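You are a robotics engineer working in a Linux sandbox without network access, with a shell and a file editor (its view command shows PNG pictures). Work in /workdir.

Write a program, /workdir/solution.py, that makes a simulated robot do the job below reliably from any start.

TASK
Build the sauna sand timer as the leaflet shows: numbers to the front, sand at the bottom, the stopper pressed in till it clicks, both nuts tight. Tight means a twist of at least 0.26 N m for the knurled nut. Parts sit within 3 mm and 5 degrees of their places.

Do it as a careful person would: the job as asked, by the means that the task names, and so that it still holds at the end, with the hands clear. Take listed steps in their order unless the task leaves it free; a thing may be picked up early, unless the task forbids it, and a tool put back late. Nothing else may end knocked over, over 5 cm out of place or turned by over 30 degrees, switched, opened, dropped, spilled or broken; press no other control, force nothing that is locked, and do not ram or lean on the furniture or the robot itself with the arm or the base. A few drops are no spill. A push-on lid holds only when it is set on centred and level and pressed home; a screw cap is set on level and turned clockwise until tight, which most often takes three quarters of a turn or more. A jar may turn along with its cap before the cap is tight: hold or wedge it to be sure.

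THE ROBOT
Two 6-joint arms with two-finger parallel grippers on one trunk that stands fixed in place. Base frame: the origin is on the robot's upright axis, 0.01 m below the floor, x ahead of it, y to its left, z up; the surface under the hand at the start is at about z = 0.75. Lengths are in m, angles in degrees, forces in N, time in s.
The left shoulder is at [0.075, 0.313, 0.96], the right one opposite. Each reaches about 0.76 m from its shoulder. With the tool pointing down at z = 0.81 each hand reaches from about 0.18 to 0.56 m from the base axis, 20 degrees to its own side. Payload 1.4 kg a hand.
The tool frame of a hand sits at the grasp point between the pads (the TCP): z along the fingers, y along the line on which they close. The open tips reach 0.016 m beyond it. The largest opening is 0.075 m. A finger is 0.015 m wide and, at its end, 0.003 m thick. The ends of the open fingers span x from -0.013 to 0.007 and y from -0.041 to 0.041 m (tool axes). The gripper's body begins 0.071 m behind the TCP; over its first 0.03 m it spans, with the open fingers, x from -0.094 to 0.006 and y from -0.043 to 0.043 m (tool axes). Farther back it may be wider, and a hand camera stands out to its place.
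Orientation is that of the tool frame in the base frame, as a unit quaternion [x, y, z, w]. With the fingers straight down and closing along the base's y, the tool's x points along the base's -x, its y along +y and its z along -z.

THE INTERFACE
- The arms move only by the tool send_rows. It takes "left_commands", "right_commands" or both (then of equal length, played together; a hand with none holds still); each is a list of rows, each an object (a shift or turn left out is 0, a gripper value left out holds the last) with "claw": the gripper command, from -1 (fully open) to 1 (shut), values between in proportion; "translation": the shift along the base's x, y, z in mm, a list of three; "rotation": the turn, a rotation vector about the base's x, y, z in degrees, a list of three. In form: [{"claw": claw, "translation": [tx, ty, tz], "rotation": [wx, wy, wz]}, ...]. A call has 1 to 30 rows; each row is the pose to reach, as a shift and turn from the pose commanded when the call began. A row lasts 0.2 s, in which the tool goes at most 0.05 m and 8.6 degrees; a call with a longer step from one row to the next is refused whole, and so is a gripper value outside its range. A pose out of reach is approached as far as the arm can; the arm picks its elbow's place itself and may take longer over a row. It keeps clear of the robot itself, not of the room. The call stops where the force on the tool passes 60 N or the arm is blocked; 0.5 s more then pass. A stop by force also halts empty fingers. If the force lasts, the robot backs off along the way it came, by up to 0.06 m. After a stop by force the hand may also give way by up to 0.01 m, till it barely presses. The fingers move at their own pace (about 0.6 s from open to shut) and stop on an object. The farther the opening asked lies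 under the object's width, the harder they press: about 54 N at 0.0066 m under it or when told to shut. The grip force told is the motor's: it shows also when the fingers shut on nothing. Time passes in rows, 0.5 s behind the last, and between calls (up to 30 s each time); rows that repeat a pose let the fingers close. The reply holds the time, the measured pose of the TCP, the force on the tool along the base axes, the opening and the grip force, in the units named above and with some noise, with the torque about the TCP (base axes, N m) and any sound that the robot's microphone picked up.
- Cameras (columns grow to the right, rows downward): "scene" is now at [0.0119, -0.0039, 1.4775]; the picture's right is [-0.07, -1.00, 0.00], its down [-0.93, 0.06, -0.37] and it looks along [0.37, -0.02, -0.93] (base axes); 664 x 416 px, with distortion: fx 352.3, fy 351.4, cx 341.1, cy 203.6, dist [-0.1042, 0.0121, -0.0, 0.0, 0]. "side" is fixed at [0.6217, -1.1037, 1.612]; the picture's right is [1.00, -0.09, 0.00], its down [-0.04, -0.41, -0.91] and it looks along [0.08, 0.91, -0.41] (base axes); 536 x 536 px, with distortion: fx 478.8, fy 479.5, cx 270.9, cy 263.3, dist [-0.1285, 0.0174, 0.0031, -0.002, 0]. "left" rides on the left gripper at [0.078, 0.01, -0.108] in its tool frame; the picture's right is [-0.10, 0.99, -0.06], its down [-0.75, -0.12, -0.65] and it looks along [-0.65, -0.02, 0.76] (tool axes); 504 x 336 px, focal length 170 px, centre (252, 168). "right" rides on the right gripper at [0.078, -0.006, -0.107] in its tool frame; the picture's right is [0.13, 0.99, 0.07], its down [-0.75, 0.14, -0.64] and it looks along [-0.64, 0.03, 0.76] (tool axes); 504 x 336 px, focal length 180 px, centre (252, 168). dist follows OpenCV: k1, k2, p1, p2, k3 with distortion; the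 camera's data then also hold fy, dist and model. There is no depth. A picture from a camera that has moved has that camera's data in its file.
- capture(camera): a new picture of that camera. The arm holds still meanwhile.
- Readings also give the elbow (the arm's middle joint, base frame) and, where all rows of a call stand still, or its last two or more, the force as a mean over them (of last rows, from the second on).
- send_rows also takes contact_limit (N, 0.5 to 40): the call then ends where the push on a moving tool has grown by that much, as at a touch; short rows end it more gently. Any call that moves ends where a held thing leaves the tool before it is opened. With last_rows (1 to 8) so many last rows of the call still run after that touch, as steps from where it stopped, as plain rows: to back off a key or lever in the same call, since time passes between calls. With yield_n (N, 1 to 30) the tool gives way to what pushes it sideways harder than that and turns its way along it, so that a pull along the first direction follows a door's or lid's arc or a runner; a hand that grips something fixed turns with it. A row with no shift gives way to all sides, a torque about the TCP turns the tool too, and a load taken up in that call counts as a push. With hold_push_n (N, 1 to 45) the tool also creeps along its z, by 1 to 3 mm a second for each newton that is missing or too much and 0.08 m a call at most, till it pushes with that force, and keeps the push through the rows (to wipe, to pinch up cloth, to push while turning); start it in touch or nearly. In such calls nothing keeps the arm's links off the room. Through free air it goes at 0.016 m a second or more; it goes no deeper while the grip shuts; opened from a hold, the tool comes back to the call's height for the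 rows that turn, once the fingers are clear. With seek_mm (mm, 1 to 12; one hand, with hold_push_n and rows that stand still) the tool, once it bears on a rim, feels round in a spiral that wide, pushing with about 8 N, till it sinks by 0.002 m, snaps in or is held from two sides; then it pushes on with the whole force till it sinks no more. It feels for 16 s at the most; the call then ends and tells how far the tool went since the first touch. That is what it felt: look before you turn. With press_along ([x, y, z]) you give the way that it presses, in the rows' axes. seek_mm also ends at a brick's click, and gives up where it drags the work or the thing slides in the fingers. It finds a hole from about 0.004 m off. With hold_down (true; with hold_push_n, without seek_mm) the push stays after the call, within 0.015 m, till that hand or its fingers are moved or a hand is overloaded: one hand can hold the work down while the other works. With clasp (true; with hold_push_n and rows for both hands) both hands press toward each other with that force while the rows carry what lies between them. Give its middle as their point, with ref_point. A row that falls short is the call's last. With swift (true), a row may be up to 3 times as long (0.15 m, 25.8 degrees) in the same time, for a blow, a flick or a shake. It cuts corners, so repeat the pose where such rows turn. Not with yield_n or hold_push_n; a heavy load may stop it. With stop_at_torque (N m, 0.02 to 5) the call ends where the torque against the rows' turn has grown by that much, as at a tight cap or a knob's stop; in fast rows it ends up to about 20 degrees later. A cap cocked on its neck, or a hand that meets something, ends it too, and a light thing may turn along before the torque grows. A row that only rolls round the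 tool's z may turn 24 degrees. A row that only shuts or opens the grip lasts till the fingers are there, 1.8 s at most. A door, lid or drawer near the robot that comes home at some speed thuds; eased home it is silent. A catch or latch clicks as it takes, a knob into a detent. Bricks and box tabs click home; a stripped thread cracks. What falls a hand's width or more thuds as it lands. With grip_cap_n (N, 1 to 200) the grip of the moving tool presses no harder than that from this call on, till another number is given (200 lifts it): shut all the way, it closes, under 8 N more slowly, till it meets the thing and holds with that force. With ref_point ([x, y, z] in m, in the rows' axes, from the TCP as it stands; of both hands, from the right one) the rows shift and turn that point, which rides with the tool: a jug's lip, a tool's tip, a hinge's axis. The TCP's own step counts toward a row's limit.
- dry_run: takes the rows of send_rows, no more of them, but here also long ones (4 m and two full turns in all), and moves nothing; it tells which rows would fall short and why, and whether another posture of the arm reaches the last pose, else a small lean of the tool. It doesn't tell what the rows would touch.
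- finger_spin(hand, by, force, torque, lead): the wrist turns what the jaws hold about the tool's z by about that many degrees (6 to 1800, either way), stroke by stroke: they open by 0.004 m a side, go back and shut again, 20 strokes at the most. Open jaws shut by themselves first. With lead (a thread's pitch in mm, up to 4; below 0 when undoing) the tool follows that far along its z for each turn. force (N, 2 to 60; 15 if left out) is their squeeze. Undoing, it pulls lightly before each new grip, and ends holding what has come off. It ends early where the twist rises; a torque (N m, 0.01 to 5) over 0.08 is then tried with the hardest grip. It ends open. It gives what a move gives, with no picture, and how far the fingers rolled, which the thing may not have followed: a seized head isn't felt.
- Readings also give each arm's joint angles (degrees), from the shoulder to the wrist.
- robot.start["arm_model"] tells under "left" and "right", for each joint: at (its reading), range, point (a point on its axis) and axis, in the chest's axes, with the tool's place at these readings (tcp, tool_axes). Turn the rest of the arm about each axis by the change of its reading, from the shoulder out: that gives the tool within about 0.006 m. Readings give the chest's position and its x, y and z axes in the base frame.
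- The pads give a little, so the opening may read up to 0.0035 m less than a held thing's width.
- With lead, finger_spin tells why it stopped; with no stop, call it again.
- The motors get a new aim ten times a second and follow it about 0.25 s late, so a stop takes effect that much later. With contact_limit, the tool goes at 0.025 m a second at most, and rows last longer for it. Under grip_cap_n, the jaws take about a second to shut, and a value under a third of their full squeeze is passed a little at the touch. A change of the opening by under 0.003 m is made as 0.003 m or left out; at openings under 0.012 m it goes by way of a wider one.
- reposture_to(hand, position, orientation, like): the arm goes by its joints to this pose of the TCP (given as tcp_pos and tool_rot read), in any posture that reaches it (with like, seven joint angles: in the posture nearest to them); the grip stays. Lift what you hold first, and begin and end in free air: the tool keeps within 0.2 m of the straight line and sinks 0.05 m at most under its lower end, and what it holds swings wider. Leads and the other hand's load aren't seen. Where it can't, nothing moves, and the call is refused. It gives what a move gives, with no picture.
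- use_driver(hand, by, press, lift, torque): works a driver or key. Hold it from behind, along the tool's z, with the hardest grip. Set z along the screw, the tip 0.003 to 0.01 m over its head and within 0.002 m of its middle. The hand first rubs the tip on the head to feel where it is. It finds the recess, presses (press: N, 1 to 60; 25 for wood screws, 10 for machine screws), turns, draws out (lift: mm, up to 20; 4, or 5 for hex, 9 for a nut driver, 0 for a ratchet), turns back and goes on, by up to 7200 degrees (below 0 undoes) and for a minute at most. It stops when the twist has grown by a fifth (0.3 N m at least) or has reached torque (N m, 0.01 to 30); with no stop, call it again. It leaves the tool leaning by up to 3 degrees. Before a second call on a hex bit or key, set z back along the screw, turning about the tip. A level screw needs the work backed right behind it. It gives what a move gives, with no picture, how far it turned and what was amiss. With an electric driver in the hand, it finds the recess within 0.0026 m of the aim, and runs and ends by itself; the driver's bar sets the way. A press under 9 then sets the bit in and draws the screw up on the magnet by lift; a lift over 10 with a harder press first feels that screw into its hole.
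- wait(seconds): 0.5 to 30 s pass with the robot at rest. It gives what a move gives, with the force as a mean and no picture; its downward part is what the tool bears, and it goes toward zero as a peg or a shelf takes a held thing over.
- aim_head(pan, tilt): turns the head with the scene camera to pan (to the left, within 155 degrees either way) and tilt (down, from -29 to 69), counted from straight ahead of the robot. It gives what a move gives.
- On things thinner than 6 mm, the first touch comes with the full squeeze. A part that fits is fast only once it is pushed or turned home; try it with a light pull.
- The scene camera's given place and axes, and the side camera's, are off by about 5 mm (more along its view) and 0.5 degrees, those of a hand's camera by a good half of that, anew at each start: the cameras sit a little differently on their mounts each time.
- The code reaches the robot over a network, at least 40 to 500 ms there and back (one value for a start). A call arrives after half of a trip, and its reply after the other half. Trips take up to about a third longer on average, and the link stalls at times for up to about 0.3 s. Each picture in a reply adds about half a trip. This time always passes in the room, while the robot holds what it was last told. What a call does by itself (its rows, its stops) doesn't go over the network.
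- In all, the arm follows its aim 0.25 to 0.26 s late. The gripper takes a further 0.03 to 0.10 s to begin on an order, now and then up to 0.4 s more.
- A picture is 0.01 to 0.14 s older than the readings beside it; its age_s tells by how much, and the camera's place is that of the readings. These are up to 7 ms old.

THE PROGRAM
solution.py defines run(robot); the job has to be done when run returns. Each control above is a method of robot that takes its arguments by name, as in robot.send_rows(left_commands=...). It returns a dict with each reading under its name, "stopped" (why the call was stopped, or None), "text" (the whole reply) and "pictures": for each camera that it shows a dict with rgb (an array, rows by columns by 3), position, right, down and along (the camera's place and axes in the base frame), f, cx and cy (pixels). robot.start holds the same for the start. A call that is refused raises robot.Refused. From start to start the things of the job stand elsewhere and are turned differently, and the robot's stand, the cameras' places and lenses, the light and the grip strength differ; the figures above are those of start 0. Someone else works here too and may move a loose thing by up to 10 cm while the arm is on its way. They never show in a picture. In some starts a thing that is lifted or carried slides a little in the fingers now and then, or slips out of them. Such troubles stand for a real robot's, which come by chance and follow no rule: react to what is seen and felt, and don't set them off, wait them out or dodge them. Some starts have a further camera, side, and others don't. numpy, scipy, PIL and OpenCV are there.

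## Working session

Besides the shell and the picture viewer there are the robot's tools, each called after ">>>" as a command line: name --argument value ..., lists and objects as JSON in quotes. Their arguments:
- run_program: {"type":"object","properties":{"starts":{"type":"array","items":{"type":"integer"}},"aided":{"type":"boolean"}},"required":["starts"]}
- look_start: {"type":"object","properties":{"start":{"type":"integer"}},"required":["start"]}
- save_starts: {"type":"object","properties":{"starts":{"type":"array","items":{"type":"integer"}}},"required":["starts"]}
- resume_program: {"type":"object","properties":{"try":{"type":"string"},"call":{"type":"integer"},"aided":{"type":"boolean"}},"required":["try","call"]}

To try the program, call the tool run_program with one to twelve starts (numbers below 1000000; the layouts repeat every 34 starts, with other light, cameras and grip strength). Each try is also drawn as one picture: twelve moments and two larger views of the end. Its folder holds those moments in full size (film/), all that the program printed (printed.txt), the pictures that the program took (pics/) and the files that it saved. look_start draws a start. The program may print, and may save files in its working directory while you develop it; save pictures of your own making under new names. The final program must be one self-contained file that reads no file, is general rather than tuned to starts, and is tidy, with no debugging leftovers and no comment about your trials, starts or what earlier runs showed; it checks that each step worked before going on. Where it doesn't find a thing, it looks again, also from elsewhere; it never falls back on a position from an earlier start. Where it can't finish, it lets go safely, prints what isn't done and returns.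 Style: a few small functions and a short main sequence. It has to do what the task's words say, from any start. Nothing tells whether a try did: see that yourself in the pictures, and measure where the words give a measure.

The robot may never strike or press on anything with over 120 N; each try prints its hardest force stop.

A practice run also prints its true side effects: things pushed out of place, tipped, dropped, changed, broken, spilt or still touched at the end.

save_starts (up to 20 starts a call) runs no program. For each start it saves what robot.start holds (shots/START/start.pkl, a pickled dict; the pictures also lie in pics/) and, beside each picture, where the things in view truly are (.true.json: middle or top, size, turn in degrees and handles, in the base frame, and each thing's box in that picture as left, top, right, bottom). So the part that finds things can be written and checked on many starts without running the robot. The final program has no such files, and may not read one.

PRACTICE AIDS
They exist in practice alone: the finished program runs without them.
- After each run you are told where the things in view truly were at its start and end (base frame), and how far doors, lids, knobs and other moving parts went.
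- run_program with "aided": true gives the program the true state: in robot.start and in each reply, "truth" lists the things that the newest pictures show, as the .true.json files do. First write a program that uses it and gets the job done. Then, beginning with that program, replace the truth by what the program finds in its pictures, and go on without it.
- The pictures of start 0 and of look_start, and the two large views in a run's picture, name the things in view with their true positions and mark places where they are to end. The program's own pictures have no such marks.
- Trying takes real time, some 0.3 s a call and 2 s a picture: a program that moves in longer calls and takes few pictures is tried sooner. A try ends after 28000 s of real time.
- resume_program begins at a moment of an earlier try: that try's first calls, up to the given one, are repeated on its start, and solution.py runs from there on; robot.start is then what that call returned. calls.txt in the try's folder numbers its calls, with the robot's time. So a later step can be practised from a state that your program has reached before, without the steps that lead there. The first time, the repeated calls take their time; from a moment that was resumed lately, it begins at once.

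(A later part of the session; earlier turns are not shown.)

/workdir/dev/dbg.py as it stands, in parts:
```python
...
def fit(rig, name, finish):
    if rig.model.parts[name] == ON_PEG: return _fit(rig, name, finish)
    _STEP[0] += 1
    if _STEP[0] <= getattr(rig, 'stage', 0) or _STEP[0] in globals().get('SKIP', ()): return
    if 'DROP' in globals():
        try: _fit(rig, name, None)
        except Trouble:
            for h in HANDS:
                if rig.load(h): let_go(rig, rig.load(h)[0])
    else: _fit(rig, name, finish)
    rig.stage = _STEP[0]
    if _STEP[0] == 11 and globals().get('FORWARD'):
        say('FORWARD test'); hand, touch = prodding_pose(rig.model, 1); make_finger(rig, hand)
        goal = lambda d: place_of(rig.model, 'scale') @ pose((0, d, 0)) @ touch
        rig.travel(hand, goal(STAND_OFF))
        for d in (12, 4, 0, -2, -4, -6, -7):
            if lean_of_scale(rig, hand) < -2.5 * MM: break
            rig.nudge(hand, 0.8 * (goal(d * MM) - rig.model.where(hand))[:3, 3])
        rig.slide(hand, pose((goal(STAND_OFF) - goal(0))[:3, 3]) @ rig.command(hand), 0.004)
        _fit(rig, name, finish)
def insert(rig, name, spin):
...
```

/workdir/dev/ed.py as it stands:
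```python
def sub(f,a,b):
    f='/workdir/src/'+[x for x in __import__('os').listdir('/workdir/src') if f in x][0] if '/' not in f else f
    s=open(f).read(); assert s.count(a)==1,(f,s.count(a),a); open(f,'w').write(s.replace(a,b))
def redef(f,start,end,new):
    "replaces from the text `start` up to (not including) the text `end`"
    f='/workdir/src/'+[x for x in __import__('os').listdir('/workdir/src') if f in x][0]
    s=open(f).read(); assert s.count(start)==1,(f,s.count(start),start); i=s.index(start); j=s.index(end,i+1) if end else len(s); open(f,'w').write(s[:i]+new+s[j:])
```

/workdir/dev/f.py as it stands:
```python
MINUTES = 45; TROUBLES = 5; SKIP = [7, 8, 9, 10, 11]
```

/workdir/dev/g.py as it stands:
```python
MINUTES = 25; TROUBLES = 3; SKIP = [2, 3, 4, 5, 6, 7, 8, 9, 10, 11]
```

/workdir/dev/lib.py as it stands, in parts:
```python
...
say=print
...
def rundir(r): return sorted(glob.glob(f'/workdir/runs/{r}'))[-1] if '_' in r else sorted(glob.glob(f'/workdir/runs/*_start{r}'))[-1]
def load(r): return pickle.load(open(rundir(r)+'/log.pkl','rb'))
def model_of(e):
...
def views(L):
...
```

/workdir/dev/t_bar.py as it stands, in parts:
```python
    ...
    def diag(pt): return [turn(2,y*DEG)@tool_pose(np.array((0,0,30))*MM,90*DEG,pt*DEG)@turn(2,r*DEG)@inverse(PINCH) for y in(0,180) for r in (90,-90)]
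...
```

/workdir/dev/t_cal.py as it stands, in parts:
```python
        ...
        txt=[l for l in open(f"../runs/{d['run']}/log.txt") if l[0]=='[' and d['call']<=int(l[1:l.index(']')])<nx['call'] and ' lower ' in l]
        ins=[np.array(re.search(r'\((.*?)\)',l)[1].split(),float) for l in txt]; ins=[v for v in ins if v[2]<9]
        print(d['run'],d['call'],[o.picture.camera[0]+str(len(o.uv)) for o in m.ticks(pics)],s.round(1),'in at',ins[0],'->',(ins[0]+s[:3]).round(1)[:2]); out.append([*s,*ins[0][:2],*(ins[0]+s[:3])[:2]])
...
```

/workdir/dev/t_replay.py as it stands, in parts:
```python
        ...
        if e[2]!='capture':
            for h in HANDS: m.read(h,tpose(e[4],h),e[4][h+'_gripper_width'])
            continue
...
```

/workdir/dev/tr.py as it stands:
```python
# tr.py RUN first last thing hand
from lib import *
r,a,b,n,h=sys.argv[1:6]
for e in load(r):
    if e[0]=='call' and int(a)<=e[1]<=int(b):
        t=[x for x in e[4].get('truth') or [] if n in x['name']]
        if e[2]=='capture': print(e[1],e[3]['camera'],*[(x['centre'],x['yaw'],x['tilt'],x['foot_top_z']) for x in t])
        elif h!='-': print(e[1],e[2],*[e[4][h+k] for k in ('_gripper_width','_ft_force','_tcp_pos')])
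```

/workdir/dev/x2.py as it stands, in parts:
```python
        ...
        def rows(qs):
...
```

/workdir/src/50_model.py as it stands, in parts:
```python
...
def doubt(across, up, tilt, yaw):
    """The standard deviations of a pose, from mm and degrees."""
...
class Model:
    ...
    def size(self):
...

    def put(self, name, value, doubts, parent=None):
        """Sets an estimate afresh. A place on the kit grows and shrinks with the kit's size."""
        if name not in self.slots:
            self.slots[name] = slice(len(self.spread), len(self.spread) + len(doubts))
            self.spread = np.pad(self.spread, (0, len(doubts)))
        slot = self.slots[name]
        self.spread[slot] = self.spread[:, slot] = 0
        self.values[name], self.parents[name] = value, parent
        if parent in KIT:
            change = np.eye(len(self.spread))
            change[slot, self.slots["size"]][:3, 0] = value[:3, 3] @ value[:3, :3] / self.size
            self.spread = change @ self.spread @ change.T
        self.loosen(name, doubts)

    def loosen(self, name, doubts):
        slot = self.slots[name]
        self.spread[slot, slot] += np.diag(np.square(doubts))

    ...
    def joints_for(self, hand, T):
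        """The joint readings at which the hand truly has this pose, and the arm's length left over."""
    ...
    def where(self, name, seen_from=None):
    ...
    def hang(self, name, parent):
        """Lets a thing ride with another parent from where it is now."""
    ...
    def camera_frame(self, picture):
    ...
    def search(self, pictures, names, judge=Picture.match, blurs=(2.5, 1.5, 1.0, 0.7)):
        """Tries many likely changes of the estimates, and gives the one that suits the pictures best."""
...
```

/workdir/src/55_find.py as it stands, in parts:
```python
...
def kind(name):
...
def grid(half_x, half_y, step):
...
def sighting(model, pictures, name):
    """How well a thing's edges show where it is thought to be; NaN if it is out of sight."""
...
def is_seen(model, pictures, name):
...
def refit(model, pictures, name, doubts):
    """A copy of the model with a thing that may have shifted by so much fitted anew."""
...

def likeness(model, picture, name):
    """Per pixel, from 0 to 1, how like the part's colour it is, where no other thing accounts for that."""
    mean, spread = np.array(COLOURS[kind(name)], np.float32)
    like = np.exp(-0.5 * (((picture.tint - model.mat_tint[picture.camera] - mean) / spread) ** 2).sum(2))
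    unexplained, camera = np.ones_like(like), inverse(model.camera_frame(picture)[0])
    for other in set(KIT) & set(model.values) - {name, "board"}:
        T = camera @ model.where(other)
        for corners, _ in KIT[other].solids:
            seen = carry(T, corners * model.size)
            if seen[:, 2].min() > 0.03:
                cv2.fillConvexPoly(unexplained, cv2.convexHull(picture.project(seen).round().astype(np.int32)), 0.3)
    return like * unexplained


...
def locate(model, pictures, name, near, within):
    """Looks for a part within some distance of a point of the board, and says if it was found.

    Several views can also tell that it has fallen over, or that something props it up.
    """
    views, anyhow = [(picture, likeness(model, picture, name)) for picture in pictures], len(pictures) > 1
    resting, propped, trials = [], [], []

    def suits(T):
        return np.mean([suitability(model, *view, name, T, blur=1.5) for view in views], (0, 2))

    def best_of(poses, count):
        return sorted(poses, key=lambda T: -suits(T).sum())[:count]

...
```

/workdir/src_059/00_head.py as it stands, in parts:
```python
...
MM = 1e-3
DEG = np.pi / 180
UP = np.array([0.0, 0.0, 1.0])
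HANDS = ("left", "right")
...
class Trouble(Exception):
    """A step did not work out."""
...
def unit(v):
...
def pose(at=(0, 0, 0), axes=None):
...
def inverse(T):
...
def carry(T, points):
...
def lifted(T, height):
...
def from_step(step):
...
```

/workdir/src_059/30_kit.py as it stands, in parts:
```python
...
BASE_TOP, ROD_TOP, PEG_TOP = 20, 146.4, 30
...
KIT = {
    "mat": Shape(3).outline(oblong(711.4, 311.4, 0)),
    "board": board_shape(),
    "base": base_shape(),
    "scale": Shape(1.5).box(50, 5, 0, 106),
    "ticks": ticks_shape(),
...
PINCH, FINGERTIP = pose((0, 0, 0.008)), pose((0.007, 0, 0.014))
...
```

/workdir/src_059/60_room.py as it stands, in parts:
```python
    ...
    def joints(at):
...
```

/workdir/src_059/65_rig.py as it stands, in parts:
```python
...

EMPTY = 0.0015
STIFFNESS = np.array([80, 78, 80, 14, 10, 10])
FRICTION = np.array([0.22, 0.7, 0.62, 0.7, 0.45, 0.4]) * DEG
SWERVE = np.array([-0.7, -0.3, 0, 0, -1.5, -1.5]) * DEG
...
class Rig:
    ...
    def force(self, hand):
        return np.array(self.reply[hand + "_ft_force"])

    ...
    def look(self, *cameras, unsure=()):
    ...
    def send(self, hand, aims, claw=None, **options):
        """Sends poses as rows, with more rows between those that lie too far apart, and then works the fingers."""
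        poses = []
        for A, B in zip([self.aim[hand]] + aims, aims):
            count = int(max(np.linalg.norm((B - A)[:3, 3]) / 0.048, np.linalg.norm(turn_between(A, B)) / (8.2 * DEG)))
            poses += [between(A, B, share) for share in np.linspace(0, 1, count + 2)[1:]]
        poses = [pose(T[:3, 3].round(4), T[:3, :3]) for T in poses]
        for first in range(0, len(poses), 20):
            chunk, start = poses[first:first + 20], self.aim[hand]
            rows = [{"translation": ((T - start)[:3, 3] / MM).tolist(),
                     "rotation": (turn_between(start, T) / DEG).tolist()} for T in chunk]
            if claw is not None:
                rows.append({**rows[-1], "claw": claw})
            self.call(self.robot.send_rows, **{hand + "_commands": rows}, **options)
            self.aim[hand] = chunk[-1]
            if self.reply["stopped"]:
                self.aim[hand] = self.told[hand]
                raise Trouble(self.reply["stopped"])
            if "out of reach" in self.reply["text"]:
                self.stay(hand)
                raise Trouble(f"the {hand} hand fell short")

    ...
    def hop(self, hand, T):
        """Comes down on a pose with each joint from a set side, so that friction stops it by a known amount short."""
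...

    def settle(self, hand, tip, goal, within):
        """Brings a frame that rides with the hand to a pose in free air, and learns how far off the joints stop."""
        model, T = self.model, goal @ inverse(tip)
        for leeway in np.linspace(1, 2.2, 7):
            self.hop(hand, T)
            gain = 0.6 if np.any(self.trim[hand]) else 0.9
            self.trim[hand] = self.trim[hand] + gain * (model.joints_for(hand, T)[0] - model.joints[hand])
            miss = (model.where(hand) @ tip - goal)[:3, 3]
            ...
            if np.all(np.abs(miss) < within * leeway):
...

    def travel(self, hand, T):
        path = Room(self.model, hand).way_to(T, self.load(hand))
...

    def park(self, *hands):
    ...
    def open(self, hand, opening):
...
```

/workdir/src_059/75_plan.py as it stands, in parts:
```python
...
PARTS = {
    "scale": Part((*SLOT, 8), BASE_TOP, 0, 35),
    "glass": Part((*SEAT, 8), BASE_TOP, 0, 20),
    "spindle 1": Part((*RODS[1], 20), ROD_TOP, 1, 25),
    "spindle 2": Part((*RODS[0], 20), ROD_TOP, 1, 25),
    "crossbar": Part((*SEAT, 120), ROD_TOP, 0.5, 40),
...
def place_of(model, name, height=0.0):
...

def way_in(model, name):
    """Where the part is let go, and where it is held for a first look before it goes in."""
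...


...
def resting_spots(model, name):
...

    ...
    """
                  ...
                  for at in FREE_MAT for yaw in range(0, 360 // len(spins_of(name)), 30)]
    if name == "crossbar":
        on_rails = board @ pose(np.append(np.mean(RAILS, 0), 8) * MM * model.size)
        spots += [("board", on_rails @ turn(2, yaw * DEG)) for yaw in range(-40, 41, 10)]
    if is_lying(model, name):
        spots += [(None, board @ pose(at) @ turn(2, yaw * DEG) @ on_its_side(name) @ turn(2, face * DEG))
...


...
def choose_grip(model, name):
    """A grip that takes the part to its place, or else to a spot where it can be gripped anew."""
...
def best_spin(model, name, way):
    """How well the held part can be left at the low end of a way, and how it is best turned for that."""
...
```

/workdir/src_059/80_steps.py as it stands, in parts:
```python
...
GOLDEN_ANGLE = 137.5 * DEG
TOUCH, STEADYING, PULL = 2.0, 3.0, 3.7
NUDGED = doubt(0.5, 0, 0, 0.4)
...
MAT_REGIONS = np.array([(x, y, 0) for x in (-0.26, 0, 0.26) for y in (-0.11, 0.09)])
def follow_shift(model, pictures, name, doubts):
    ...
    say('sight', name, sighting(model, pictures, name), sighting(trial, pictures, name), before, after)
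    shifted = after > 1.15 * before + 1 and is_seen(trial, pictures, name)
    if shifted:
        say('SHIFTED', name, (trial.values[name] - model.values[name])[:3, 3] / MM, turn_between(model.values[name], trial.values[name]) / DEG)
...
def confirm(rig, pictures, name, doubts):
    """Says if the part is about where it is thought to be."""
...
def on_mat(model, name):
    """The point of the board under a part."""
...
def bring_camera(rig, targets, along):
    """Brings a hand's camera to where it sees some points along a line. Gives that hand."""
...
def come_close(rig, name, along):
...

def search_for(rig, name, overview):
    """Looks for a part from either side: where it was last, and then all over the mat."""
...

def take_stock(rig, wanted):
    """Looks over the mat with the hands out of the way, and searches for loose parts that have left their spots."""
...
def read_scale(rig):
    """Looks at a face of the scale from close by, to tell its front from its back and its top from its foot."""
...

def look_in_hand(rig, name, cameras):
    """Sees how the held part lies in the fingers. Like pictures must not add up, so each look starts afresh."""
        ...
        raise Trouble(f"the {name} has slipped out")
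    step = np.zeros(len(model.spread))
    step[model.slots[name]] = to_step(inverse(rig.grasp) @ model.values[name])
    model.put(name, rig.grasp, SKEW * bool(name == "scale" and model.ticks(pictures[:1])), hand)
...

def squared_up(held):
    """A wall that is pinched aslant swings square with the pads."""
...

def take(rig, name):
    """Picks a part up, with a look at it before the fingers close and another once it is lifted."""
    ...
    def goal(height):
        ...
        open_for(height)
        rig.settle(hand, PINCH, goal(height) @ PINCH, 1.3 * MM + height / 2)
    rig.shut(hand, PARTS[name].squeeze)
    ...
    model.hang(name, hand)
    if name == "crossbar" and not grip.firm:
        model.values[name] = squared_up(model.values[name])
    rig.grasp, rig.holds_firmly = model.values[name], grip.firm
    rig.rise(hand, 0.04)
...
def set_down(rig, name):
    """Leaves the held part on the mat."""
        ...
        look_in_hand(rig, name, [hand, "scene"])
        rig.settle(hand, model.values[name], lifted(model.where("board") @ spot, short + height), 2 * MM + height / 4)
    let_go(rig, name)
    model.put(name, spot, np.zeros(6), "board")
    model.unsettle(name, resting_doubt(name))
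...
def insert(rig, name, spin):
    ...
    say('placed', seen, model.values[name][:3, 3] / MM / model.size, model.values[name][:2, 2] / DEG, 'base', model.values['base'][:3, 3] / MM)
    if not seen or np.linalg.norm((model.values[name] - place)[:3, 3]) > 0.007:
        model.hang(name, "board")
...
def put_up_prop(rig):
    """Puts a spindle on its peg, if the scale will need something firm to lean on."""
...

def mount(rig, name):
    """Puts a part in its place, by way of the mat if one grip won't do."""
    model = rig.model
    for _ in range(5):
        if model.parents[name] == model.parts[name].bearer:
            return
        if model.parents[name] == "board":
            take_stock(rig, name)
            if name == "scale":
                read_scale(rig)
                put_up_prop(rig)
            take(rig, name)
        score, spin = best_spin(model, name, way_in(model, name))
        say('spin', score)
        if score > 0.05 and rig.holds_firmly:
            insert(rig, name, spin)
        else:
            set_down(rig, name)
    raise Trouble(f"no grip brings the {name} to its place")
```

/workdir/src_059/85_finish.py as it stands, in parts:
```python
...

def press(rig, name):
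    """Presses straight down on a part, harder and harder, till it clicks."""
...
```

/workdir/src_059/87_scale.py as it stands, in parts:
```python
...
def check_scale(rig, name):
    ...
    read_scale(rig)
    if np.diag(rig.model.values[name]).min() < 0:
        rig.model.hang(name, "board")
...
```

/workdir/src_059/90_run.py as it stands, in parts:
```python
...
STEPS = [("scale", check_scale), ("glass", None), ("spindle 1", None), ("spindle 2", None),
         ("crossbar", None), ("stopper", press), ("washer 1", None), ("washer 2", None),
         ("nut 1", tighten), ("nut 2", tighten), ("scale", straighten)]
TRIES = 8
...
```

```bash
cd /workdir/dev; export OMP_NUM_THREADS=1; python show.py 060_start114 "519,526," 0 "nut 1" 4 both; cp ../pics/b.png /tmp/b1.png; python show.py 060_start114 "294,300,304,308," 0 "crossbar" 1.6 both; python - <<'EOF'
import cv2,numpy as np
a=cv2.imread('/tmp/b1.png');b=cv2.imread('/workdir/pics/b.png'); cv2.imwrite('/workdir/pics/b.png',np.vstack([a,b]))
EOF
python tr.py 060_start114 294 323 crossbar -; grep -h -B1 SHIFTED ../runs/05[5-9]*/log.txt ../runs/060*/log.txt | grep -v "^--" | paste - - | cut -c1-170
```

```text
294 right ([0.634, -0.139, 0.772], 102.0, 0, [0.765, 0.779])
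300 right ([0.626, -0.141, 0.796], 102.0, 2, [0.788, 0.805])
304 right ([0.44, -0.06, 0.805], 99.0, 31, [0.784, 0.826])
305 scene ([0.44, -0.06, 0.805], 99.0, 31, [0.784, 0.826])
308 right ([0.435, -0.057, 0.777], 99.0, 31, [0.757, 0.797])
309 scene ([0.435, -0.057, 0.777], 99.0, 31, [0.757, 0.797])
318 right ([0.447, -0.056, 0.804], -80.0, 1, [0.796, 0.811])
319 scene ([0.447, -0.056, 0.804], -80.0, 1, [0.796, 0.811])
322 right ([0.44, -0.056, 0.771], -80.0, 3, [0.763, 0.779])
323 scene ([0.44, -0.056, 0.771], -80.0, 3, [0.763, 0.779])
[27] sight scale 0.62 0.75 46.08 54.47	[27] SHIFTED scale (0.3 1.8 -0.1) (-0.0 -0.0 1.6)
[60] sight scale 0.71 0.85 49.04 58.76	[60] SHIFTED scale (-3.5 -0.2 -0.1) (0.1 0.4 -0.7)
[27] sight scale 0.57 0.82 32.52 45.16	[27] SHIFTED scale (0.1 3.4 0.2) (-0.2 0.3 2.1)
[66] sight scale 0.58 0.74 54.03 68.5	[66] SHIFTED scale (-1.7 -0.5 0.5) (0.5 -0.2 -3.8)
[72] sight scale 0.65 0.87 61.37 80.53	[72] SHIFTED scale (10.3 0.2 5.3) (4.3 -1.4 1.2)
[215] sight scale 0.68 0.83 61.8 76.76	[215] SHIFTED scale (0.9 -0.1 -5.6) (-10.8 1.4 -2.5)
[256] sight scale 0.66 0.82 40.39 49.86	[256] SHIFTED scale (-3.7 -0.2 9.9) (0.0 -1.3 -0.1)
[23] sight scale 0.56 0.69 48.63 62.79	[23] SHIFTED scale (-0.2 -0.1 -0.1) (-0.5 0.1 3.2)
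[36] sight scale 0.38 0.75 36.83 68.04	[36] SHIFTED scale (-5.9 0.0 10.5) (-0.0 -4.3 0.1)
[130] sight scale 0.53 0.7 59.48 77.23	[130] SHIFTED scale (-0.2 0.1 -4.1) (-0.2 5.1 -0.4)
[23] sight scale 0.63 0.79 67.02 87.12	[23] SHIFTED scale (-0.1 -0.7 -0.3) (-1.4 0.1 2.3)
[46] sight scale 0.73 0.75 93.94 99.96	[46] SHIFTED scale (0.6 0.1 -0.3) (1.5 1.1 2.4)
[30] sight scale 0.63 0.74 36.4 41.91	[30] SHIFTED scale (-0.0 1.5 -0.2) (-0.3 0.1 2.0)
[35] sight scale 0.63 0.7 43.45 49.2	[35] SHIFTED scale (-2.7 -0.1 3.1) (-4.6 -2.3 -5.4)
[111] sight scale 0.76 0.82 108.05 114.76	[111] SHIFTED scale (-0.4 -0.1 0.2) (-0.6 0.2 0.5)
[23] sight scale 0.58 0.7 53.23 67.49	[23] SHIFTED scale (-0.4 -1.0 -0.3) (-1.3 0.4 3.5)
[35] sight scale 0.72 0.78 63.2 68.11	[35] SHIFTED scale (-6.0 -0.1 2.8) (0.2 -4.0 0.4)
[68] sight scale 0.7 0.81 66.58 75.95	[68] SHIFTED scale (-4.3 2.4 0.4) (0.3 0.8 -3.2)
[109] sight scale 0.71 0.86 58.59 73.22	[109] SHIFTED scale (0.6 -0.1 -2.7) (0.2 1.4 0.1)
[115] sight scale 0.68 0.8 93.86 113.48	[115] SHIFTED scale (-0.0 -0.1 -0.8) (0.2 1.6 0.1)
[119] sight scale 0.71 0.8 98.18 114.42	[119] SHIFTED scale (-0.0 -0.1 -1.0) (0.1 1.4 -0.1)
[123] sight scale 0.69 0.78 99.26 110.97	[123] SHIFTED scale (-0.1 -0.0 -0.8) (0.2 1.5 0.4)
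[23] sight scale 0.63 0.74 57.06 69.34	[23] SHIFTED scale (-0.6 -1.3 -0.1) (-1.6 0.4 2.3)
[27] sight scale 0.56 0.66 40.22 47.22	[27] SHIFTED scale (0.2 -0.4 0.8) (-0.8 0.1 1.4)
[35] sight scale 0.63 0.7 59.23 65.27	[35] SHIFTED scale (-3.3 -0.6 3.4) (-4.4 -3.3 -5.9)
[23] sight scale 0.65 0.81 69.17 90.24	[23] SHIFTED scale (-0.2 -1.4 -0.6) (-1.9 0.2 3.9)
[41] sight scale 0.62 0.79 67.53 87.35	[41] SHIFTED scale (-0.1 -0.2 2.9) (0.7 -1.2 0.8)
[57] sight scale 0.71 0.87 50.38 60.57	[57] SHIFTED scale (-3.0 -1.3 -1.9) (-0.2 0.4 -3.1)
[139] sight scale 0.71 0.87 49.48 59.78	[139] SHIFTED scale (-3.3 -1.1 -1.8) (-0.3 0.5 -3.1)
[148] sight scale 0.75 0.78 74.05 79.83	[148] SHIFTED scale (-0.7 0.1 1.1) (0.2 0.3 0.0)
[152] sight scale 0.69 0.72 84.94 91.94	[152] SHIFTED scale (-0.3 0.0 0.4) (-2.2 -0.9 -0.3)
[27] sight scale 0.6 0.82 33.3 45.25	[27] SHIFTED scale (-0.1 3.0 0.2) (-0.4 0.3 2.1)
[23] sight scale 0.57 0.71 49.32 66.21	[23] SHIFTED scale (-0.5 -1.4 0.2) (-0.9 0.2 4.5)
[36] sight scale 0.76 0.81 58.11 63.42	[36] SHIFTED scale (-3.6 -0.1 1.3) (-0.1 -2.7 0.0)
[51] sight scale 0.07 0.42 5.06 26.96	[51] SHIFTED scale (7.6 -3.8 -0.1) (1.0 -8.0 3.0)
[58] sight scale 0.35 0.53 22.64 35.9	[58] SHIFTED scale (-4.6 -4.8 -0.2) (-0.9 0.7 -8.5)
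[23] sight scale 0.63 0.74 56.56 67.61	[23] SHIFTED scale (-0.2 -0.1 -0.2) (-1.0 0.2 1.8)
[27] sight scale 0.6 0.72 42.65 50.61	[27] SHIFTED scale (0.3 1.1 0.3) (-0.7 -0.1 0.2)
[23] sight scale 0.61 0.68 52.12 59.18	[23] SHIFTED scale (0.3 0.1 -0.0) (-0.6 0.1 4.2)
[70] sight scale 0.66 0.73 46.01 50.96	[70] SHIFTED scale (-0.1 -2.3 -1.0) (-0.2 0.1 1.6)
[77] sight scale 0.64 0.72 56.93 63.81	[77] SHIFTED scale (-0.4 0.0 1.2) (-0.1 0.4 -0.2)
[83] sight scale 0.74 0.81 75.13 80.96	[83] SHIFTED scale (-4.5 -0.1 3.2) (0.1 -4.9 -0.2)
[109] sight scale 0.73 0.79 60.56 64.78	[109] SHIFTED scale (4.3 0.1 -0.9) (-0.2 -2.8 1.1)
[122] sight scale 0.67 0.67 80.29 86.91	[122] SHIFTED scale (-0.8 -0.1 2.5) (-1.5 0.4 -2.4)
[65] sight scale 0.51 0.67 30.04 38.32	[65] SHIFTED scale (0.0 2.6 -0.0) (-0.4 0.0 2.0)
[75] sight scale 0.62 0.7 43.62 47.9	[75] SHIFTED scale (-0.8 0.2 2.0) (-1.5 0.9 -1.6)
[84] sight scale 0.63 0.67 42.08 46.16	[84] SHIFTED scale (0.5 0.2 -1.8) (1.3 -0.6 2.1)
[95] sight scale 0.67 0.71 40.29 43.4	[95] SHIFTED scale (0.5 -0.3 -0.3) (-1.3 -1.4 -4.3)
[147] sight scale 0.63 0.61 82.11 92.38	[147] SHIFTED scale (4.9 -0.3 -5.8) (-12.0 -0.1 -5.3)
[179] sight scale 0.54 0.58 79.53 96.26	[179] SHIFTED scale (2.0 -1.0 -4.9) (-12.1 -0.1 -5.6)
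[179] sight scale 0.58 0.63 96.26 103.22	[179] SHIFTED scale (-1.4 0.2 -0.4) (0.3 0.1 0.3)
[207] sight scale 0.48 0.67 76.91 98.83	[207] SHIFTED scale (-2.7 0.9 4.4) (14.0 1.0 5.4)
[228] sight scale 0.48 0.62 75.46 84.26	[228] SHIFTED scale (0.1 0.3 -0.6) (7.9 -0.4 3.6)
[23] sight scale 0.58 0.68 50.54 63.54	[23] SHIFTED scale (-0.4 -0.7 -0.1) (-0.8 0.2 3.8)
[72] sight scale 0.7 0.74 51.93 59.24	[72] SHIFTED scale (-0.3 -0.0 0.7) (-0.3 0.2 -0.3)
[95] sight scale 0.71 0.8 124.35 141.18	[95] SHIFTED scale (-0.8 0.9 -0.3) (0.7 -0.2 -0.7)
[102] sight scale 0.63 0.86 39.32 52.53	[102] SHIFTED scale (0.1 -0.8 -1.9) (-0.0 -0.7 -2.2)
[110] sight scale 0.73 0.82 68.49 75.46	[110] SHIFTED scale (-1.9 0.2 -0.1) (0.1 2.7 0.2)
[118] sight scale 0.56 0.72 83.3 98.57	[118] SHIFTED scale (0.8 -0.4 -2.1) (-6.7 0.2 -1.8)
[23] sight scale 0.63 0.75 57.19 68.66	[23] SHIFTED scale (-0.5 -0.6 -0.1) (-1.2 0.3 1.6)
[74] sight scale 0.67 0.76 63.47 71.08	[74] SHIFTED scale (-0.5 -0.2 2.3) (-0.7 -0.6 -0.9)
[96] sight scale 0.71 0.79 74.13 79.91	[96] SHIFTED scale (-5.4 0.0 0.3) (0.1 1.2 -1.4)
[122] sight scale 0.68 0.74 101.52 110.62	[122] SHIFTED scale (0.7 -0.3 -2.1) (-1.9 1.7 -1.2)
[23] sight scale 0.65 0.81 69.31 89.43	[23] SHIFTED scale (-0.1 -0.9 -0.4) (-1.7 0.2 2.8)
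[81] sight scale 0.76 0.77 75.79 80.81	[81] SHIFTED scale (-0.1 -0.2 0.3) (0.3 0.1 0.2)
[115] sight scale 0.65 0.71 101.14 109.21	[115] SHIFTED scale (-0.2 0.0 1.5) (-3.4 0.2 -1.7)
[361] sight scale 0.8 0.87 68.97 80.0	[361] SHIFTED scale (-0.9 -1.9 -0.9) (-0.1 -2.7 -14.0)
[368] sight scale 0.58 0.82 44.09 61.22	[368] SHIFTED scale (0.0 3.2 -0.8) (2.8 3.6 11.3)
[377] sight scale 0.82 0.85 71.19 77.84	[377] SHIFTED scale (-0.1 0.1 0.4) (-0.1 -0.2 0.2)
[407] sight scale 0.71 0.77 61.23 66.48	[407] SHIFTED scale (1.4 -0.6 -2.0) (-0.4 -1.7 1.0)
[24] sight scale 0.65 0.72 69.93 77.25	[24] SHIFTED scale (-0.2 -0.6 -0.0) (-1.1 0.2 1.6)
[83] sight scale 0.7 0.73 74.18 79.83	[83] SHIFTED scale (0.2 -0.2 -2.1) (1.4 -2.6 0.2)
[87] sight scale 0.7 0.79 74.92 82.03	[87] SHIFTED scale (0.1 0.1 1.9) (-1.4 3.4 -0.0)
[106] sight scale 0.75 0.92 56.99 68.36	[106] SHIFTED scale (-2.6 -1.2 -2.1) (0.5 -0.7 -0.6)
[114] sight scale 0.76 0.87 91.43 100.96	[114] SHIFTED scale (-1.5 0.2 0.4) (1.3 2.2 0.4)
[122] sight scale 0.74 0.76 103.8 123.71	[122] SHIFTED scale (1.3 -0.2 0.3) (-1.5 -2.8 -0.1)
[127] sight scale 0.7 0.7 106.94 113.96	[127] SHIFTED scale (-1.9 0.6 3.1) (-1.8 -0.0 -0.4)
[143] sight scale 0.68 0.75 96.82 126.63	[143] SHIFTED scale (1.4 -0.1 0.1) (0.2 -2.4 0.3)
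[151] sight scale 0.7 0.74 78.77 97.59	[151] SHIFTED scale (-1.2 2.6 -2.0) (0.3 0.5 -5.1)
[23] sight scale 0.6 0.74 53.46 64.53	[23] SHIFTED scale (1.6 5.1 -0.4) (-0.5 -0.2 4.1)
[96] sight scale 0.78 0.93 74.63 85.82	[96] SHIFTED scale (-2.6 0.1 -0.8) (-0.5 -2.5 -2.5)
[108] sight scale 0.86 0.86 80.89 86.29	[108] SHIFTED scale (-0.6 0.1 0.2) (0.9 0.5 0.2)
[128] sight scale 0.77 0.81 72.34 78.72	[128] SHIFTED scale (-0.1 1.3 1.9) (2.3 0.2 -0.8)
[66] sight scale 0.6 0.82 33.52 45.32	[66] SHIFTED scale (-0.0 2.6 0.1) (-0.3 0.1 4.9)
[81] sight scale 0.67 0.71 54.18 59.55	[81] SHIFTED scale (0.4 -0.0 -1.5) (0.1 -0.6 -0.0)
[84] sight scale 0.64 0.76 72.1 85.43	[84] SHIFTED scale (0.3 0.1 -1.9) (-0.3 1.5 -0.3)
[97] sight scale 0.72 0.9 70.06 85.43	[97] SHIFTED scale (-0.4 -0.1 -0.2) (-0.4 -1.7 0.1)
[300] sight crossbar 0.34 0.45 70.35 83.84	[300] SHIFTED crossbar (-3.1 -1.0 13.5) (-3.5 -3.6 -3.3)
[319] sight crossbar 0.45 0.75 113.64 194.42	[319] SHIFTED crossbar (1.5 1.8 -7.5) (-0.5 4.9 1.5)
[526] sight nut 1 0.67 0.78 16.59 20.33	[526] SHIFTED nut 1 (-18.1 0.2 -4.4) (-1.3 5.5 0.9)
[535] sight nut 1 0.2 0.61 8.25 23.05	[535] SHIFTED nut 1 (19.5 -0.0 5.6) (0.5 -5.2 -0.3)
[38] sight spindle 1 0.44 0.52 23.8 35.54	[38] SHIFTED spindle 1 (13.6 -0.1 1.5) (-0.4 -0.2 0.0)
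[38] sight spindle 1 0.52 0.7 35.54 43.04	[38] SHIFTED spindle 1 (-1.2 -0.9 21.0) (1.1 -0.7 -0.1)
```

View /workdir/pics/b.png

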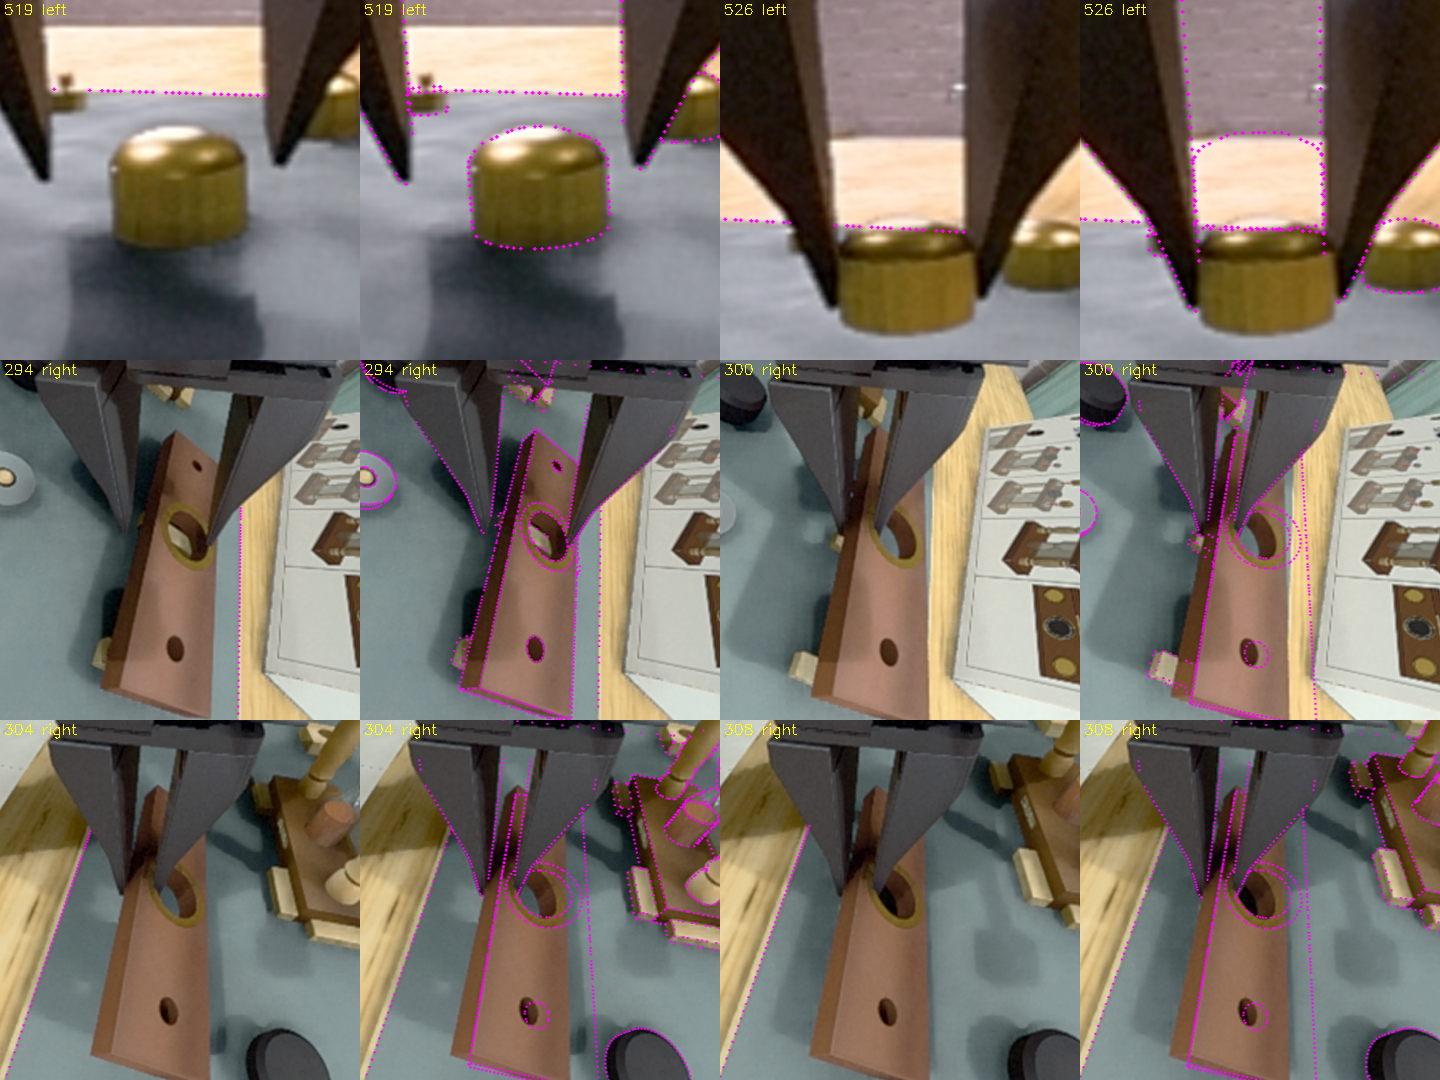

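```bash
cd /workdir/dev; export OMP_NUM_THREADS=1; cat > x11.py <<'EOF'
from lib import *
import re
np.set_printoptions(precision=1,suppress=True,linewidth=200)
for r in sys.argv[1:]:
    L=load(r); C={e[1]:e for e in L if e[0]=='call'}; rows=[]
    for l in open(rundir(r)+'/log.txt'):
        if ' settle ' in l:
            c=int(l[1:l.index(']')]); h=[k for k in C[c][3] if 'commands' in k][0].split('_')[0]; rows.append([c,float(re.search(r'\((.*?)\)',l)[1].split()[2]),C[c][4][h+'_ft_force'][2]])
    a=np.array(rows); print(r,len(a),np.percentile(a[:,2],[1,50,95,99]),[tuple(x) for x in a[a[:,2]>3].tolist()][:7])
    w=[(c,round(1000*e[4][h+'_gripper_width'],1)) for c,e in C.items() for h in HANDS if .004<e[4].get(h+'_gripper_width',0)<.015 and c>150]
    if w and ('114' in r or '80' in r): print(w[:30])
EOF
python x11.py 060_start114 048_start80 051_start37 051_start38 051_start39 051_start41 050_start50 050_start53 046_start48 046_start49 045_start47
```

```text
060_start114 134 [-0.5  0.6  2.1  5.6] [(310.0, 13.9, 6.2), (311.0, 13.3, 8.5), (532.0, 5.3, 4.3)]
[(297, 13.3), (298, 13.3), (299, 13.3), (301, 13.1), (302, 13.1), (303, 13.1), (306, 13.1), (307, 13.1), (310, 13.0), (311, 12.9), (312, 7.0), (313, 6.9), (314, 6.6), (315, 6.6), (316, 6.6), (317, 6.6), (320, 6.6), (321, 6.6), (324, 6.5)]
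048_start80 94 [-0.7  0.4  1.6  2.5] [(742.0, -5.3, 3.2)]
[(257, 12.1), (258, 6.6), (259, 6.6), (261, 6.5), (262, 6.5), (263, 6.5), (265, 6.5), (266, 6.5), (268, 6.5)]
051_start37 89 [-0.3  2.3  9.2 10.3] [(287.0, 3.2, 4.1), (288.0, 3.3, 5.5), (290.0, 3.4, 9.4), (291.0, 3.6, 10.8), (317.0, 3.2, 6.1), (318.0, 3.3, 8.3), (319.0, 3.6, 5.7)]
051_start38 133 [-0.6  0.6  4.7  6.5] [(306.0, 7.9, 4.0), (307.0, 3.2, 3.6), (308.0, 2.4, 4.6), (309.0, -6.9, 6.9), (310.0, -6.5, 5.0), (311.0, -6.4, 3.7), (338.0, 5.0, 5.2)]
051_start39 116 [-0.9  0.6  1.3  1.9] []
051_start41 129 [-1.   0.6  1.5  1.6] []
050_start50 45 [-0.3  0.8  1.5  1.7] []
050_start53 79 [-0.6  0.7  3.4  4.5] [(98.0, 1.4, 4.9), (99.0, 1.4, 4.4), (332.0, 1.8, 3.4), (367.0, 1.6, 3.1), (471.0, 1.8, 3.4), (690.0, -0.7, 3.1), (692.0, -0.5, 3.4)]
046_start48 73 [-0.6  0.7  2.7  4.5] [(206.0, 2.0, 3.9), (208.0, 2.2, 4.8), (209.0, 2.1, 4.4)]
046_start49 50 [-0.8  0.5  1.9  2.2] []
045_start47 96 [-0.6  0.5  1.2  1.5] []
```

```bash
cd /workdir/dev; export OMP_NUM_THREADS=1 OPENBLAS_NUM_THREADS=1
cat > /tmp/e.py <<'EOF'
from ed import *
redef('model','    def put(self','    def loosen','''    def put(self, name, value, doubts, parent=None):
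        """Sets an estimate afresh."""
        if name not in self.slots:
            self.slots[name] = slice(len(self.spread), len(self.spread) + len(doubts))
            self.spread = np.pad(self.spread, (0, len(doubts)))
        slot, change = self.slots[name], np.eye(len(self.spread))
        change[slot] = 0
        if name in KIT and parent:
            # How far a part lies from its parent's middle, or from the lens that saw it, goes with the kit's size.
            offset = (value - self.values.get(parent + " lens", np.eye(4)))[:3, 3]
            change[slot, self.slots["size"]][:3, 0] = offset @ value[:3, :3] / self.size
        self.spread = change @ self.spread @ change.T
        self.values[name], self.parents[name] = value, parent
        self.loosen(name, doubts)

''')
redef('rig','    def settle','    def travel','''    def settle(self, hand, tip, goal, within, landing=0.0):
        """Brings a frame that rides with the hand to a pose, and learns how far off the joints stop.

        It also does if the hand comes to rest on something, up to `landing` above that pose.
        """
        model, T, short = self.model, goal @ inverse(tip), 0.0
        for leeway in np.linspace(1, 2.2, 7):
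            self.hop(hand, lifted(T, short))
            miss, push = (model.where(hand) @ tip - goal)[:3, 3], self.force(hand)[2]
            short = np.clip(miss[2], short, landing) if push > RESTING else short
            error = model.joints_for(hand, lifted(T, short))[0] - model.joints[hand]
            self.trim[hand] = self.trim[hand] + error * (0.6 if np.any(self.trim[hand]) else 0.9)
            say('   settle', miss / MM, short / MM, push, self.trim[hand] / DEG)
            if np.all(np.abs(miss - short * UP) < within * leeway):
                return
            if np.abs(self.trim[hand]).max() > 3 * DEG or push > 2 * RESTING and miss[2] - short > 3 * MM:
                break
        raise Trouble(f"the {hand} hand is held back")

''')
sub('rig','EMPTY = 0.0015\n','EMPTY = 0.0015\nTOUCH, RESTING = 2.0, 3.2\n')
sub('steps','TOUCH, STEADYING, PULL = 2.0, 3.0, 3.7','STEADYING, PULL = 3.0, 3.7')
sub('steps','goal(height) @ PINCH, 1.3 * MM + height / 2)','goal(height) @ PINCH, 1.3 * MM + height / 2, landing=3 * MM)')
sub('steps','''        rig.settle(hand, model.values[name], lifted(model.where("board") @ spot, short + height), 2 * MM + height / 4)
''','''        rig.settle(hand, model.values[name], lifted(model.where("board") @ spot, short + height),
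                   2 * MM + height / 4, landing=7 * MM)
''')
sub('steps','''    shifted = after > 1.15 * before + 1 and is_seen(trial, pictures, name)
''','''    distance = np.linalg.norm(carry(trial.values[name] - model.values[name], KIT[name].middle))
    shifted = after > 1.15 * before + 1 + distance / (5 * MM) and is_seen(trial, pictures, name)
''')
redef('steps','def squared_up','def take(','')
sub('steps','''    if name == "crossbar" and not grip.firm:
        model.values[name] = squared_up(model.values[name])
''','')
sub('steps','def look_in_hand(','''def squared_up(held, opening):
    """The crossbar's wall, if it is pinched aslant, swings square with the pads as far as they close on it."""
    slant = Rotation.align_vectors([(0, 1, 0)], [held[:3, 1] * np.sign(held[1, 1])])[0].as_rotvec()
    swing = max(0.0, np.linalg.norm(slant) - np.interp(opening, (6.5 * MM, 13.3 * MM), (0, 38 * DEG)))
    return PINCH @ from_step(np.append(np.zeros(3), unit(slant) * swing)) @ inverse(PINCH) @ held


def look_in_hand(''')
sub('steps','''    step = np.zeros(len(model.spread))
    step[model.slots[name]]''','''    if name == "crossbar":
        rig.grasp, model.values[name] = (squared_up(T, model.opening[hand]) for T in (rig.grasp, model.values[name]))
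    step = np.zeros(len(model.spread))
    step[model.slots[name]]''')
# search on ledges
sub('find','''def likeness(model, picture, name):
    """Per pixel, from 0 to 1, how like the part's colour it is, where no other thing accounts for that."""''','''def likeness(model, picture, name, level):
    """Per pixel, from 0 to 1, how like the part's colour it is, where nothing else above a level accounts for that."""''')
sub('find','''    unexplained, camera = np.ones_like(like), inverse(model.camera_frame(picture)[0])
    for other in set(KIT) & set(model.values) - {name, "board"}:
        T = camera @ model.where(other)
        for corners, _ in KIT[other].solids:
            seen = carry(T, corners * model.size)
            if seen[:, 2].min() > 0.03:
''','''    unexplained, board = np.ones_like(like), inverse(model.camera_frame(picture)[0]) @ model.where("board")
    for other in set(KIT) & set(model.values) - {name, "board"}:
        T = model.where(other, "board")
        for corners in (carry(T, corners * model.size) for corners, _ in KIT[other].solids):
            seen = carry(board, corners)
            if seen[:, 2].min() > 0.03 and corners[:, 2].max() > level + 2 * MM:
''')
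sub('find','likeness(model, picture, name)) for','likeness(model, picture, name, near[2])) for')
redef('steps','def search_for','def take_stock','''def hiding_places(model, name):
    """Where a lost part may have come to rest: points over the board, each with its range, the likeliest first."""
    last, tops = model.where(name, "board")[:3, 3], {"base": BASE_TOP}
    if model.parents["crossbar"] == "base":
        tops["crossbar"] = 14
    places = [(near, 0.18) for near in (on_mat(model, name), *MAT_REGIONS)]
    if kind(name) in ("stopper", "washer", "nut"):
        places += [(carry(model.where(other, "board"), UP * top * MM * model.size), 0.07) for other, top in tops.items()]
    return sorted(places, key=lambda place: np.linalg.norm((place[0] - last) * (1, 1, 0.6)))


def search_for(rig, name, overview):
    """Looks for a part from either side: where it was last, and then all over."""
    model = rig.model
    for near, within in hiding_places(model, name):
        pictures, targets = [overview], carry(model.where("board"), near + grid(0.081, 0.081, 0.04))
        for side in (1, -1):
            with contextlib.suppress(Trouble):
                pictures += rig.look(bring_camera(rig, targets, np.array((0.6, side, -1.3))), unsure=[name])
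                pictures[-1].over_board = inverse(model.where("board")) @ model.camera_frame(pictures[-1])[0]
            rig.park(*HANDS)
        if locate(model, pictures, name, near, within):
            return
    raise Trouble(f"the {name} is nowhere to be seen")


''')
sub('finish','def press(rig, name):','''def check_washer(rig, name):
    """Sees that a washer is still on its rod. A jolt to the light base can throw it off."""
    pictures = rig.look(come_close(rig, name, np.array((1, 0, -1))))
    if not confirm(rig, pictures, name, doubt(0.7, 0.5, 0.5, 0)):
        rig.model.hang(name, "board")
        raise Trouble(f"the {name} has left its rod")


def press(rig, name):''')
sub('run','''("washer 1", None), ("washer 2", None),
         ("nut 1", tighten), ("nut 2", tighten), ("scale", straighten)]''','''("washer 1", None), ("washer 2", None), ("nut 1", None),
         ("washer 2", check_washer), ("nut 1", tighten), ("washer 2", check_washer), ("nut 2", tighten),
         ("scale", straighten)]''')
EOF
PYTHONPATH=. python /tmp/e.py
cat > x12.py <<'EOF'
from lib import *
import lib
np.set_printoptions(precision=2,suppress=True,linewidth=200)
L=load('060_start114'); P={}
for c,pic,s,tr in views(L):
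    if c in (504,505,543,552,553,687,706,707,710,711):
        m=model_of(s); p=pic(); t=refit(m,[p],'washer 2',doubt(.7,.5,.5,0)); print(c,p.camera,round(sighting(m,[p],'washer 2'),2),round(sighting(t,[p],'washer 2'),2))
        if p.camera!='scene': p.over_board=inverse(m.where('board'))@m.camera_frame(p)[0]
        P[c]=p,m
m=P[687][1]; m.hang('washer 2','board'); print(hiding_places(m,'washer 2')); t=time.time()
print(locate(m,[P[c][0] for c in (687,553,552)],'washer 2',*hiding_places(m,'washer 2')[0]),m.where('washer 2','base')[:3,3]/MM,time.time()-t)
print(choose_grip(m,'washer 2'))
EOF
python x12.py
```

```text
504 right 0.67 0.67
505 left 0.63 0.62
543 right 0.5 0.51
552 left -0.03 -0.04
553 right -0.12 0.01
687 scene -0.0 -0.0
706 right 0.06 0.2
707 left -0.05 0.08
710 right 0.03 0.16
711 left -0.01 0.12
[(array([0.  , 0.03, 0.13]), 0.07), (array([0.05, 0.03, 0.  ]), 0.18), (array([0.  , 0.03, 0.02]), 0.07), (array([0.  , 0.09, 0.  ]), 0.18), (array([ 0.  , -0.11,  0.  ]), 0.18), (array([0.26, 0.09, 0.  ]), 0.18), (array([ 0.26, -0.11,  0.  ]), 0.18), (array([-0.26,  0.09,  0.  ]), 0.18), (array([-0.26, -0.11,  0.  ]), 0.18)]
  trial washer 2 0.06 0.5879324213867979 [0.13 0.19] True [ 58.41  44.13 133.89] [-0.  0.  1.]
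  trial washer 2 0.06 0.586292707119297 [0.13 0.19] True [ 58.39  44.12 133.87] [-0.  0.  1.]
  trial washer 2 0.06 0.5954783802342428 [0.14 0.19] True [ 58.45  44.1  133.91] [-0.  0.  1.]
  trial washer 2 0.06 0.5881305247310334 [0.13 0.19] True [ 58.37  44.15 133.87] [-0.  0.  1.]
  trial washer 2 0.06 0.15383879326688144 [0.07 0.09] True [ 31.58  -9.86 132.99] [-0. -0.  1.]
  trial washer 2 0.06 0.21877053945201225 [0.08 0.08] True [-67.77  97.14 133.63] [0. 0. 1.]
  trial washer 2 0 0.5970477851439298 [0.14 0.19] True [ 58.64  44.03 134.  ] [-0.    0.01  1.  ]
  trial washer 2 0 0.6062402966980236 [0.14 0.2 ] True [ 58.76  44.07 134.06] [-0.  0.  1.]
  trial washer 2 0 0.6173404247927856 [0.14 0.19] True [ 58.52  44.1  133.93] [-0.  0.  1.]
  trial washer 2 0 0.5869395533741383 [0.14 0.19] True [ 58.48  44.09 133.92] [-0.  0.  1.]
  trial washer 2 0 0.26185375272990724 [0.08 0.11] True [ 28.9  -13.51 132.93] [-0.31  0.    0.95]
  trial washer 2 0 0.27951799497448987 [0.08 0.08] True [-70.22  92.67 138.35] [-0.04 -0.02  1.  ]
  trial washer 2 0 0.598686855379488 [0.12 0.2 ] True [ 58.4   44.07 133.97] [-0.    0.01  1.  ]
True [ 58.    11.1  131.76] 1.1081831455230713
grip washer 2 left 0.6474410644236941 0.6474410644236941 23.521138181146735 42.0
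Grip(score=np.float64(0.6474410644236941), hand='left', width=np.float64(0.023521138181146737), pose=array([[-0.58, -0.5 ,  0.64, -0.01],
       [-0.33,  0.87,  0.37, -0.  ],
       [-0.74,  0.  , -0.67,  0.02],
       [ 0.  ,  0.  ,  0.  ,  1.  ]]), firm=True)
```

```bash
cd /workdir/dev; export OMP_NUM_THREADS=1 OPENBLAS_NUM_THREADS=1
cat > /tmp/e.py <<'EOF'
from ed import *
sub('plan','def way_in(model, name):','''def is_in_place(model, name):
    T = inverse(place_of(model, name)) @ model.where(name)
    return (np.linalg.norm(T[:2, 3]) < 4 * MM and abs(T[2, 3]) < (5 + PARTS[name].slack) * MM
            and T[2, 2] > 0.9 and (name != "scale" or T[1, 1] > 0.9))


def way_in(model, name):''')
sub('steps','''    if not seen or np.linalg.norm((model.values[name] - place)[:3, 3]) > 0.007:''','''    if not seen or not is_in_place(model, name):''')
redef('steps','def mount(','','''def mount(rig, name):
    """Puts a part in its place, by way of the mat if one grip won't do."""
    model, bearer = rig.model, rig.model.parts[name].bearer
    for _ in range(5):
        if model.parents[name] == "board":
            take_stock(rig, name)
            if name == "scale":
                read_scale(rig)
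        if model.parents[name] == bearer or model.parents[name] == "board" and is_in_place(model, name):
            return model.hang(name, bearer)
        if model.parents[name] == "board":
            if name == "scale":
                put_up_prop(rig)
            take(rig, name)
        score, spin = best_spin(model, name, way_in(model, name))
        say('spin', score)
        if score > 0.05 and rig.holds_firmly:
            return insert(rig, name, spin)
        set_down(rig, name)
    raise Trouble(f"no grip brings the {name} to its place")


''')
sub('scale','    if np.diag(rig.model.values[name]).min() < 0:','    if np.diag(rig.model.values[name]).min() < 0:')
EOF
PYTHONPATH=. python /tmp/e.py
echo 'MINUTES = 25; TROUBLES = 3; SKIP = range(2, 15)' > g.py; echo 'MINUTES = 45; TROUBLES = 5; SKIP = range(7, 15)' > f.py; echo 'MINUTES = 25; TROUBLES = 4; SKIP = range(11, 15)' > h.py; sed -i 's/_STEP\[0\] == 11/_STEP[0] == 14/' dbg.py
python build.py h.py resume 060_start114 553
```

```text
state tighten nut 1 1084.1
```

>>> resume_program --try "060_start114" --call 553 --aided true

```text
start 114: the program ran to its end; ended at 1219 s after 69 calls; force stops 1, the hardest at 60 N; side effects: none; picture: runs/061_start114/film.png
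truly, at the start (base frame, m): minute scale middle [0.554, 0.362, 0.811], turned 99.0 degrees; sand glass middle [0.571, 0.255, 0.816], turned 73.0 degrees; spindle middle [0.399, 0.344, 0.806], turned -130.0 degrees; spindle middle [0.438, 0.215, 0.806], turned -127.0 degrees; timer crossbar middle [0.634, -0.139, 0.772], turned 102.0 degrees; timer washer middle [0.552, -0.175, 0.768], turned 118.0 degrees; timer washer middle [0.565, -0.243, 0.768], turned 98.0 degrees; rubber stopper middle [0.516, -0.108, 0.769], turned -38.0 degrees; knurled nut middle [0.458, -0.16, 0.766], turned -44.0 degrees; knurled nut middle [0.469, -0.244, 0.766], turned -160.0 degrees
truly, at the end (base frame, m): minute scale middle [0.565, 0.066, 0.817], turned -81.0 degrees; sand glass middle [0.543, 0.063, 0.822], turned 70.0 degrees; spindle middle [0.535, 0.117, 0.826], turned -168.0 degrees; spindle middle [0.552, 0.008, 0.826], turned -133.0 degrees; timer crossbar middle [0.543, 0.063, 0.882], turned -81.0 degrees; timer washer middle [0.535, 0.116, 0.891], turned 136.0 degrees; timer washer middle [0.551, 0.009, 0.891], turned 58.0 degrees; rubber stopper middle [0.543, 0.063, 0.892], turned -23.0 degrees; knurled nut middle [0.534, 0.117, 0.908], turned -60.0 degrees; knurled nut middle [0.47, -0.244, 0.766], turned -160.0 degrees
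Washer 2: the washer 2 has left its rod.
The sand timer is built.
```

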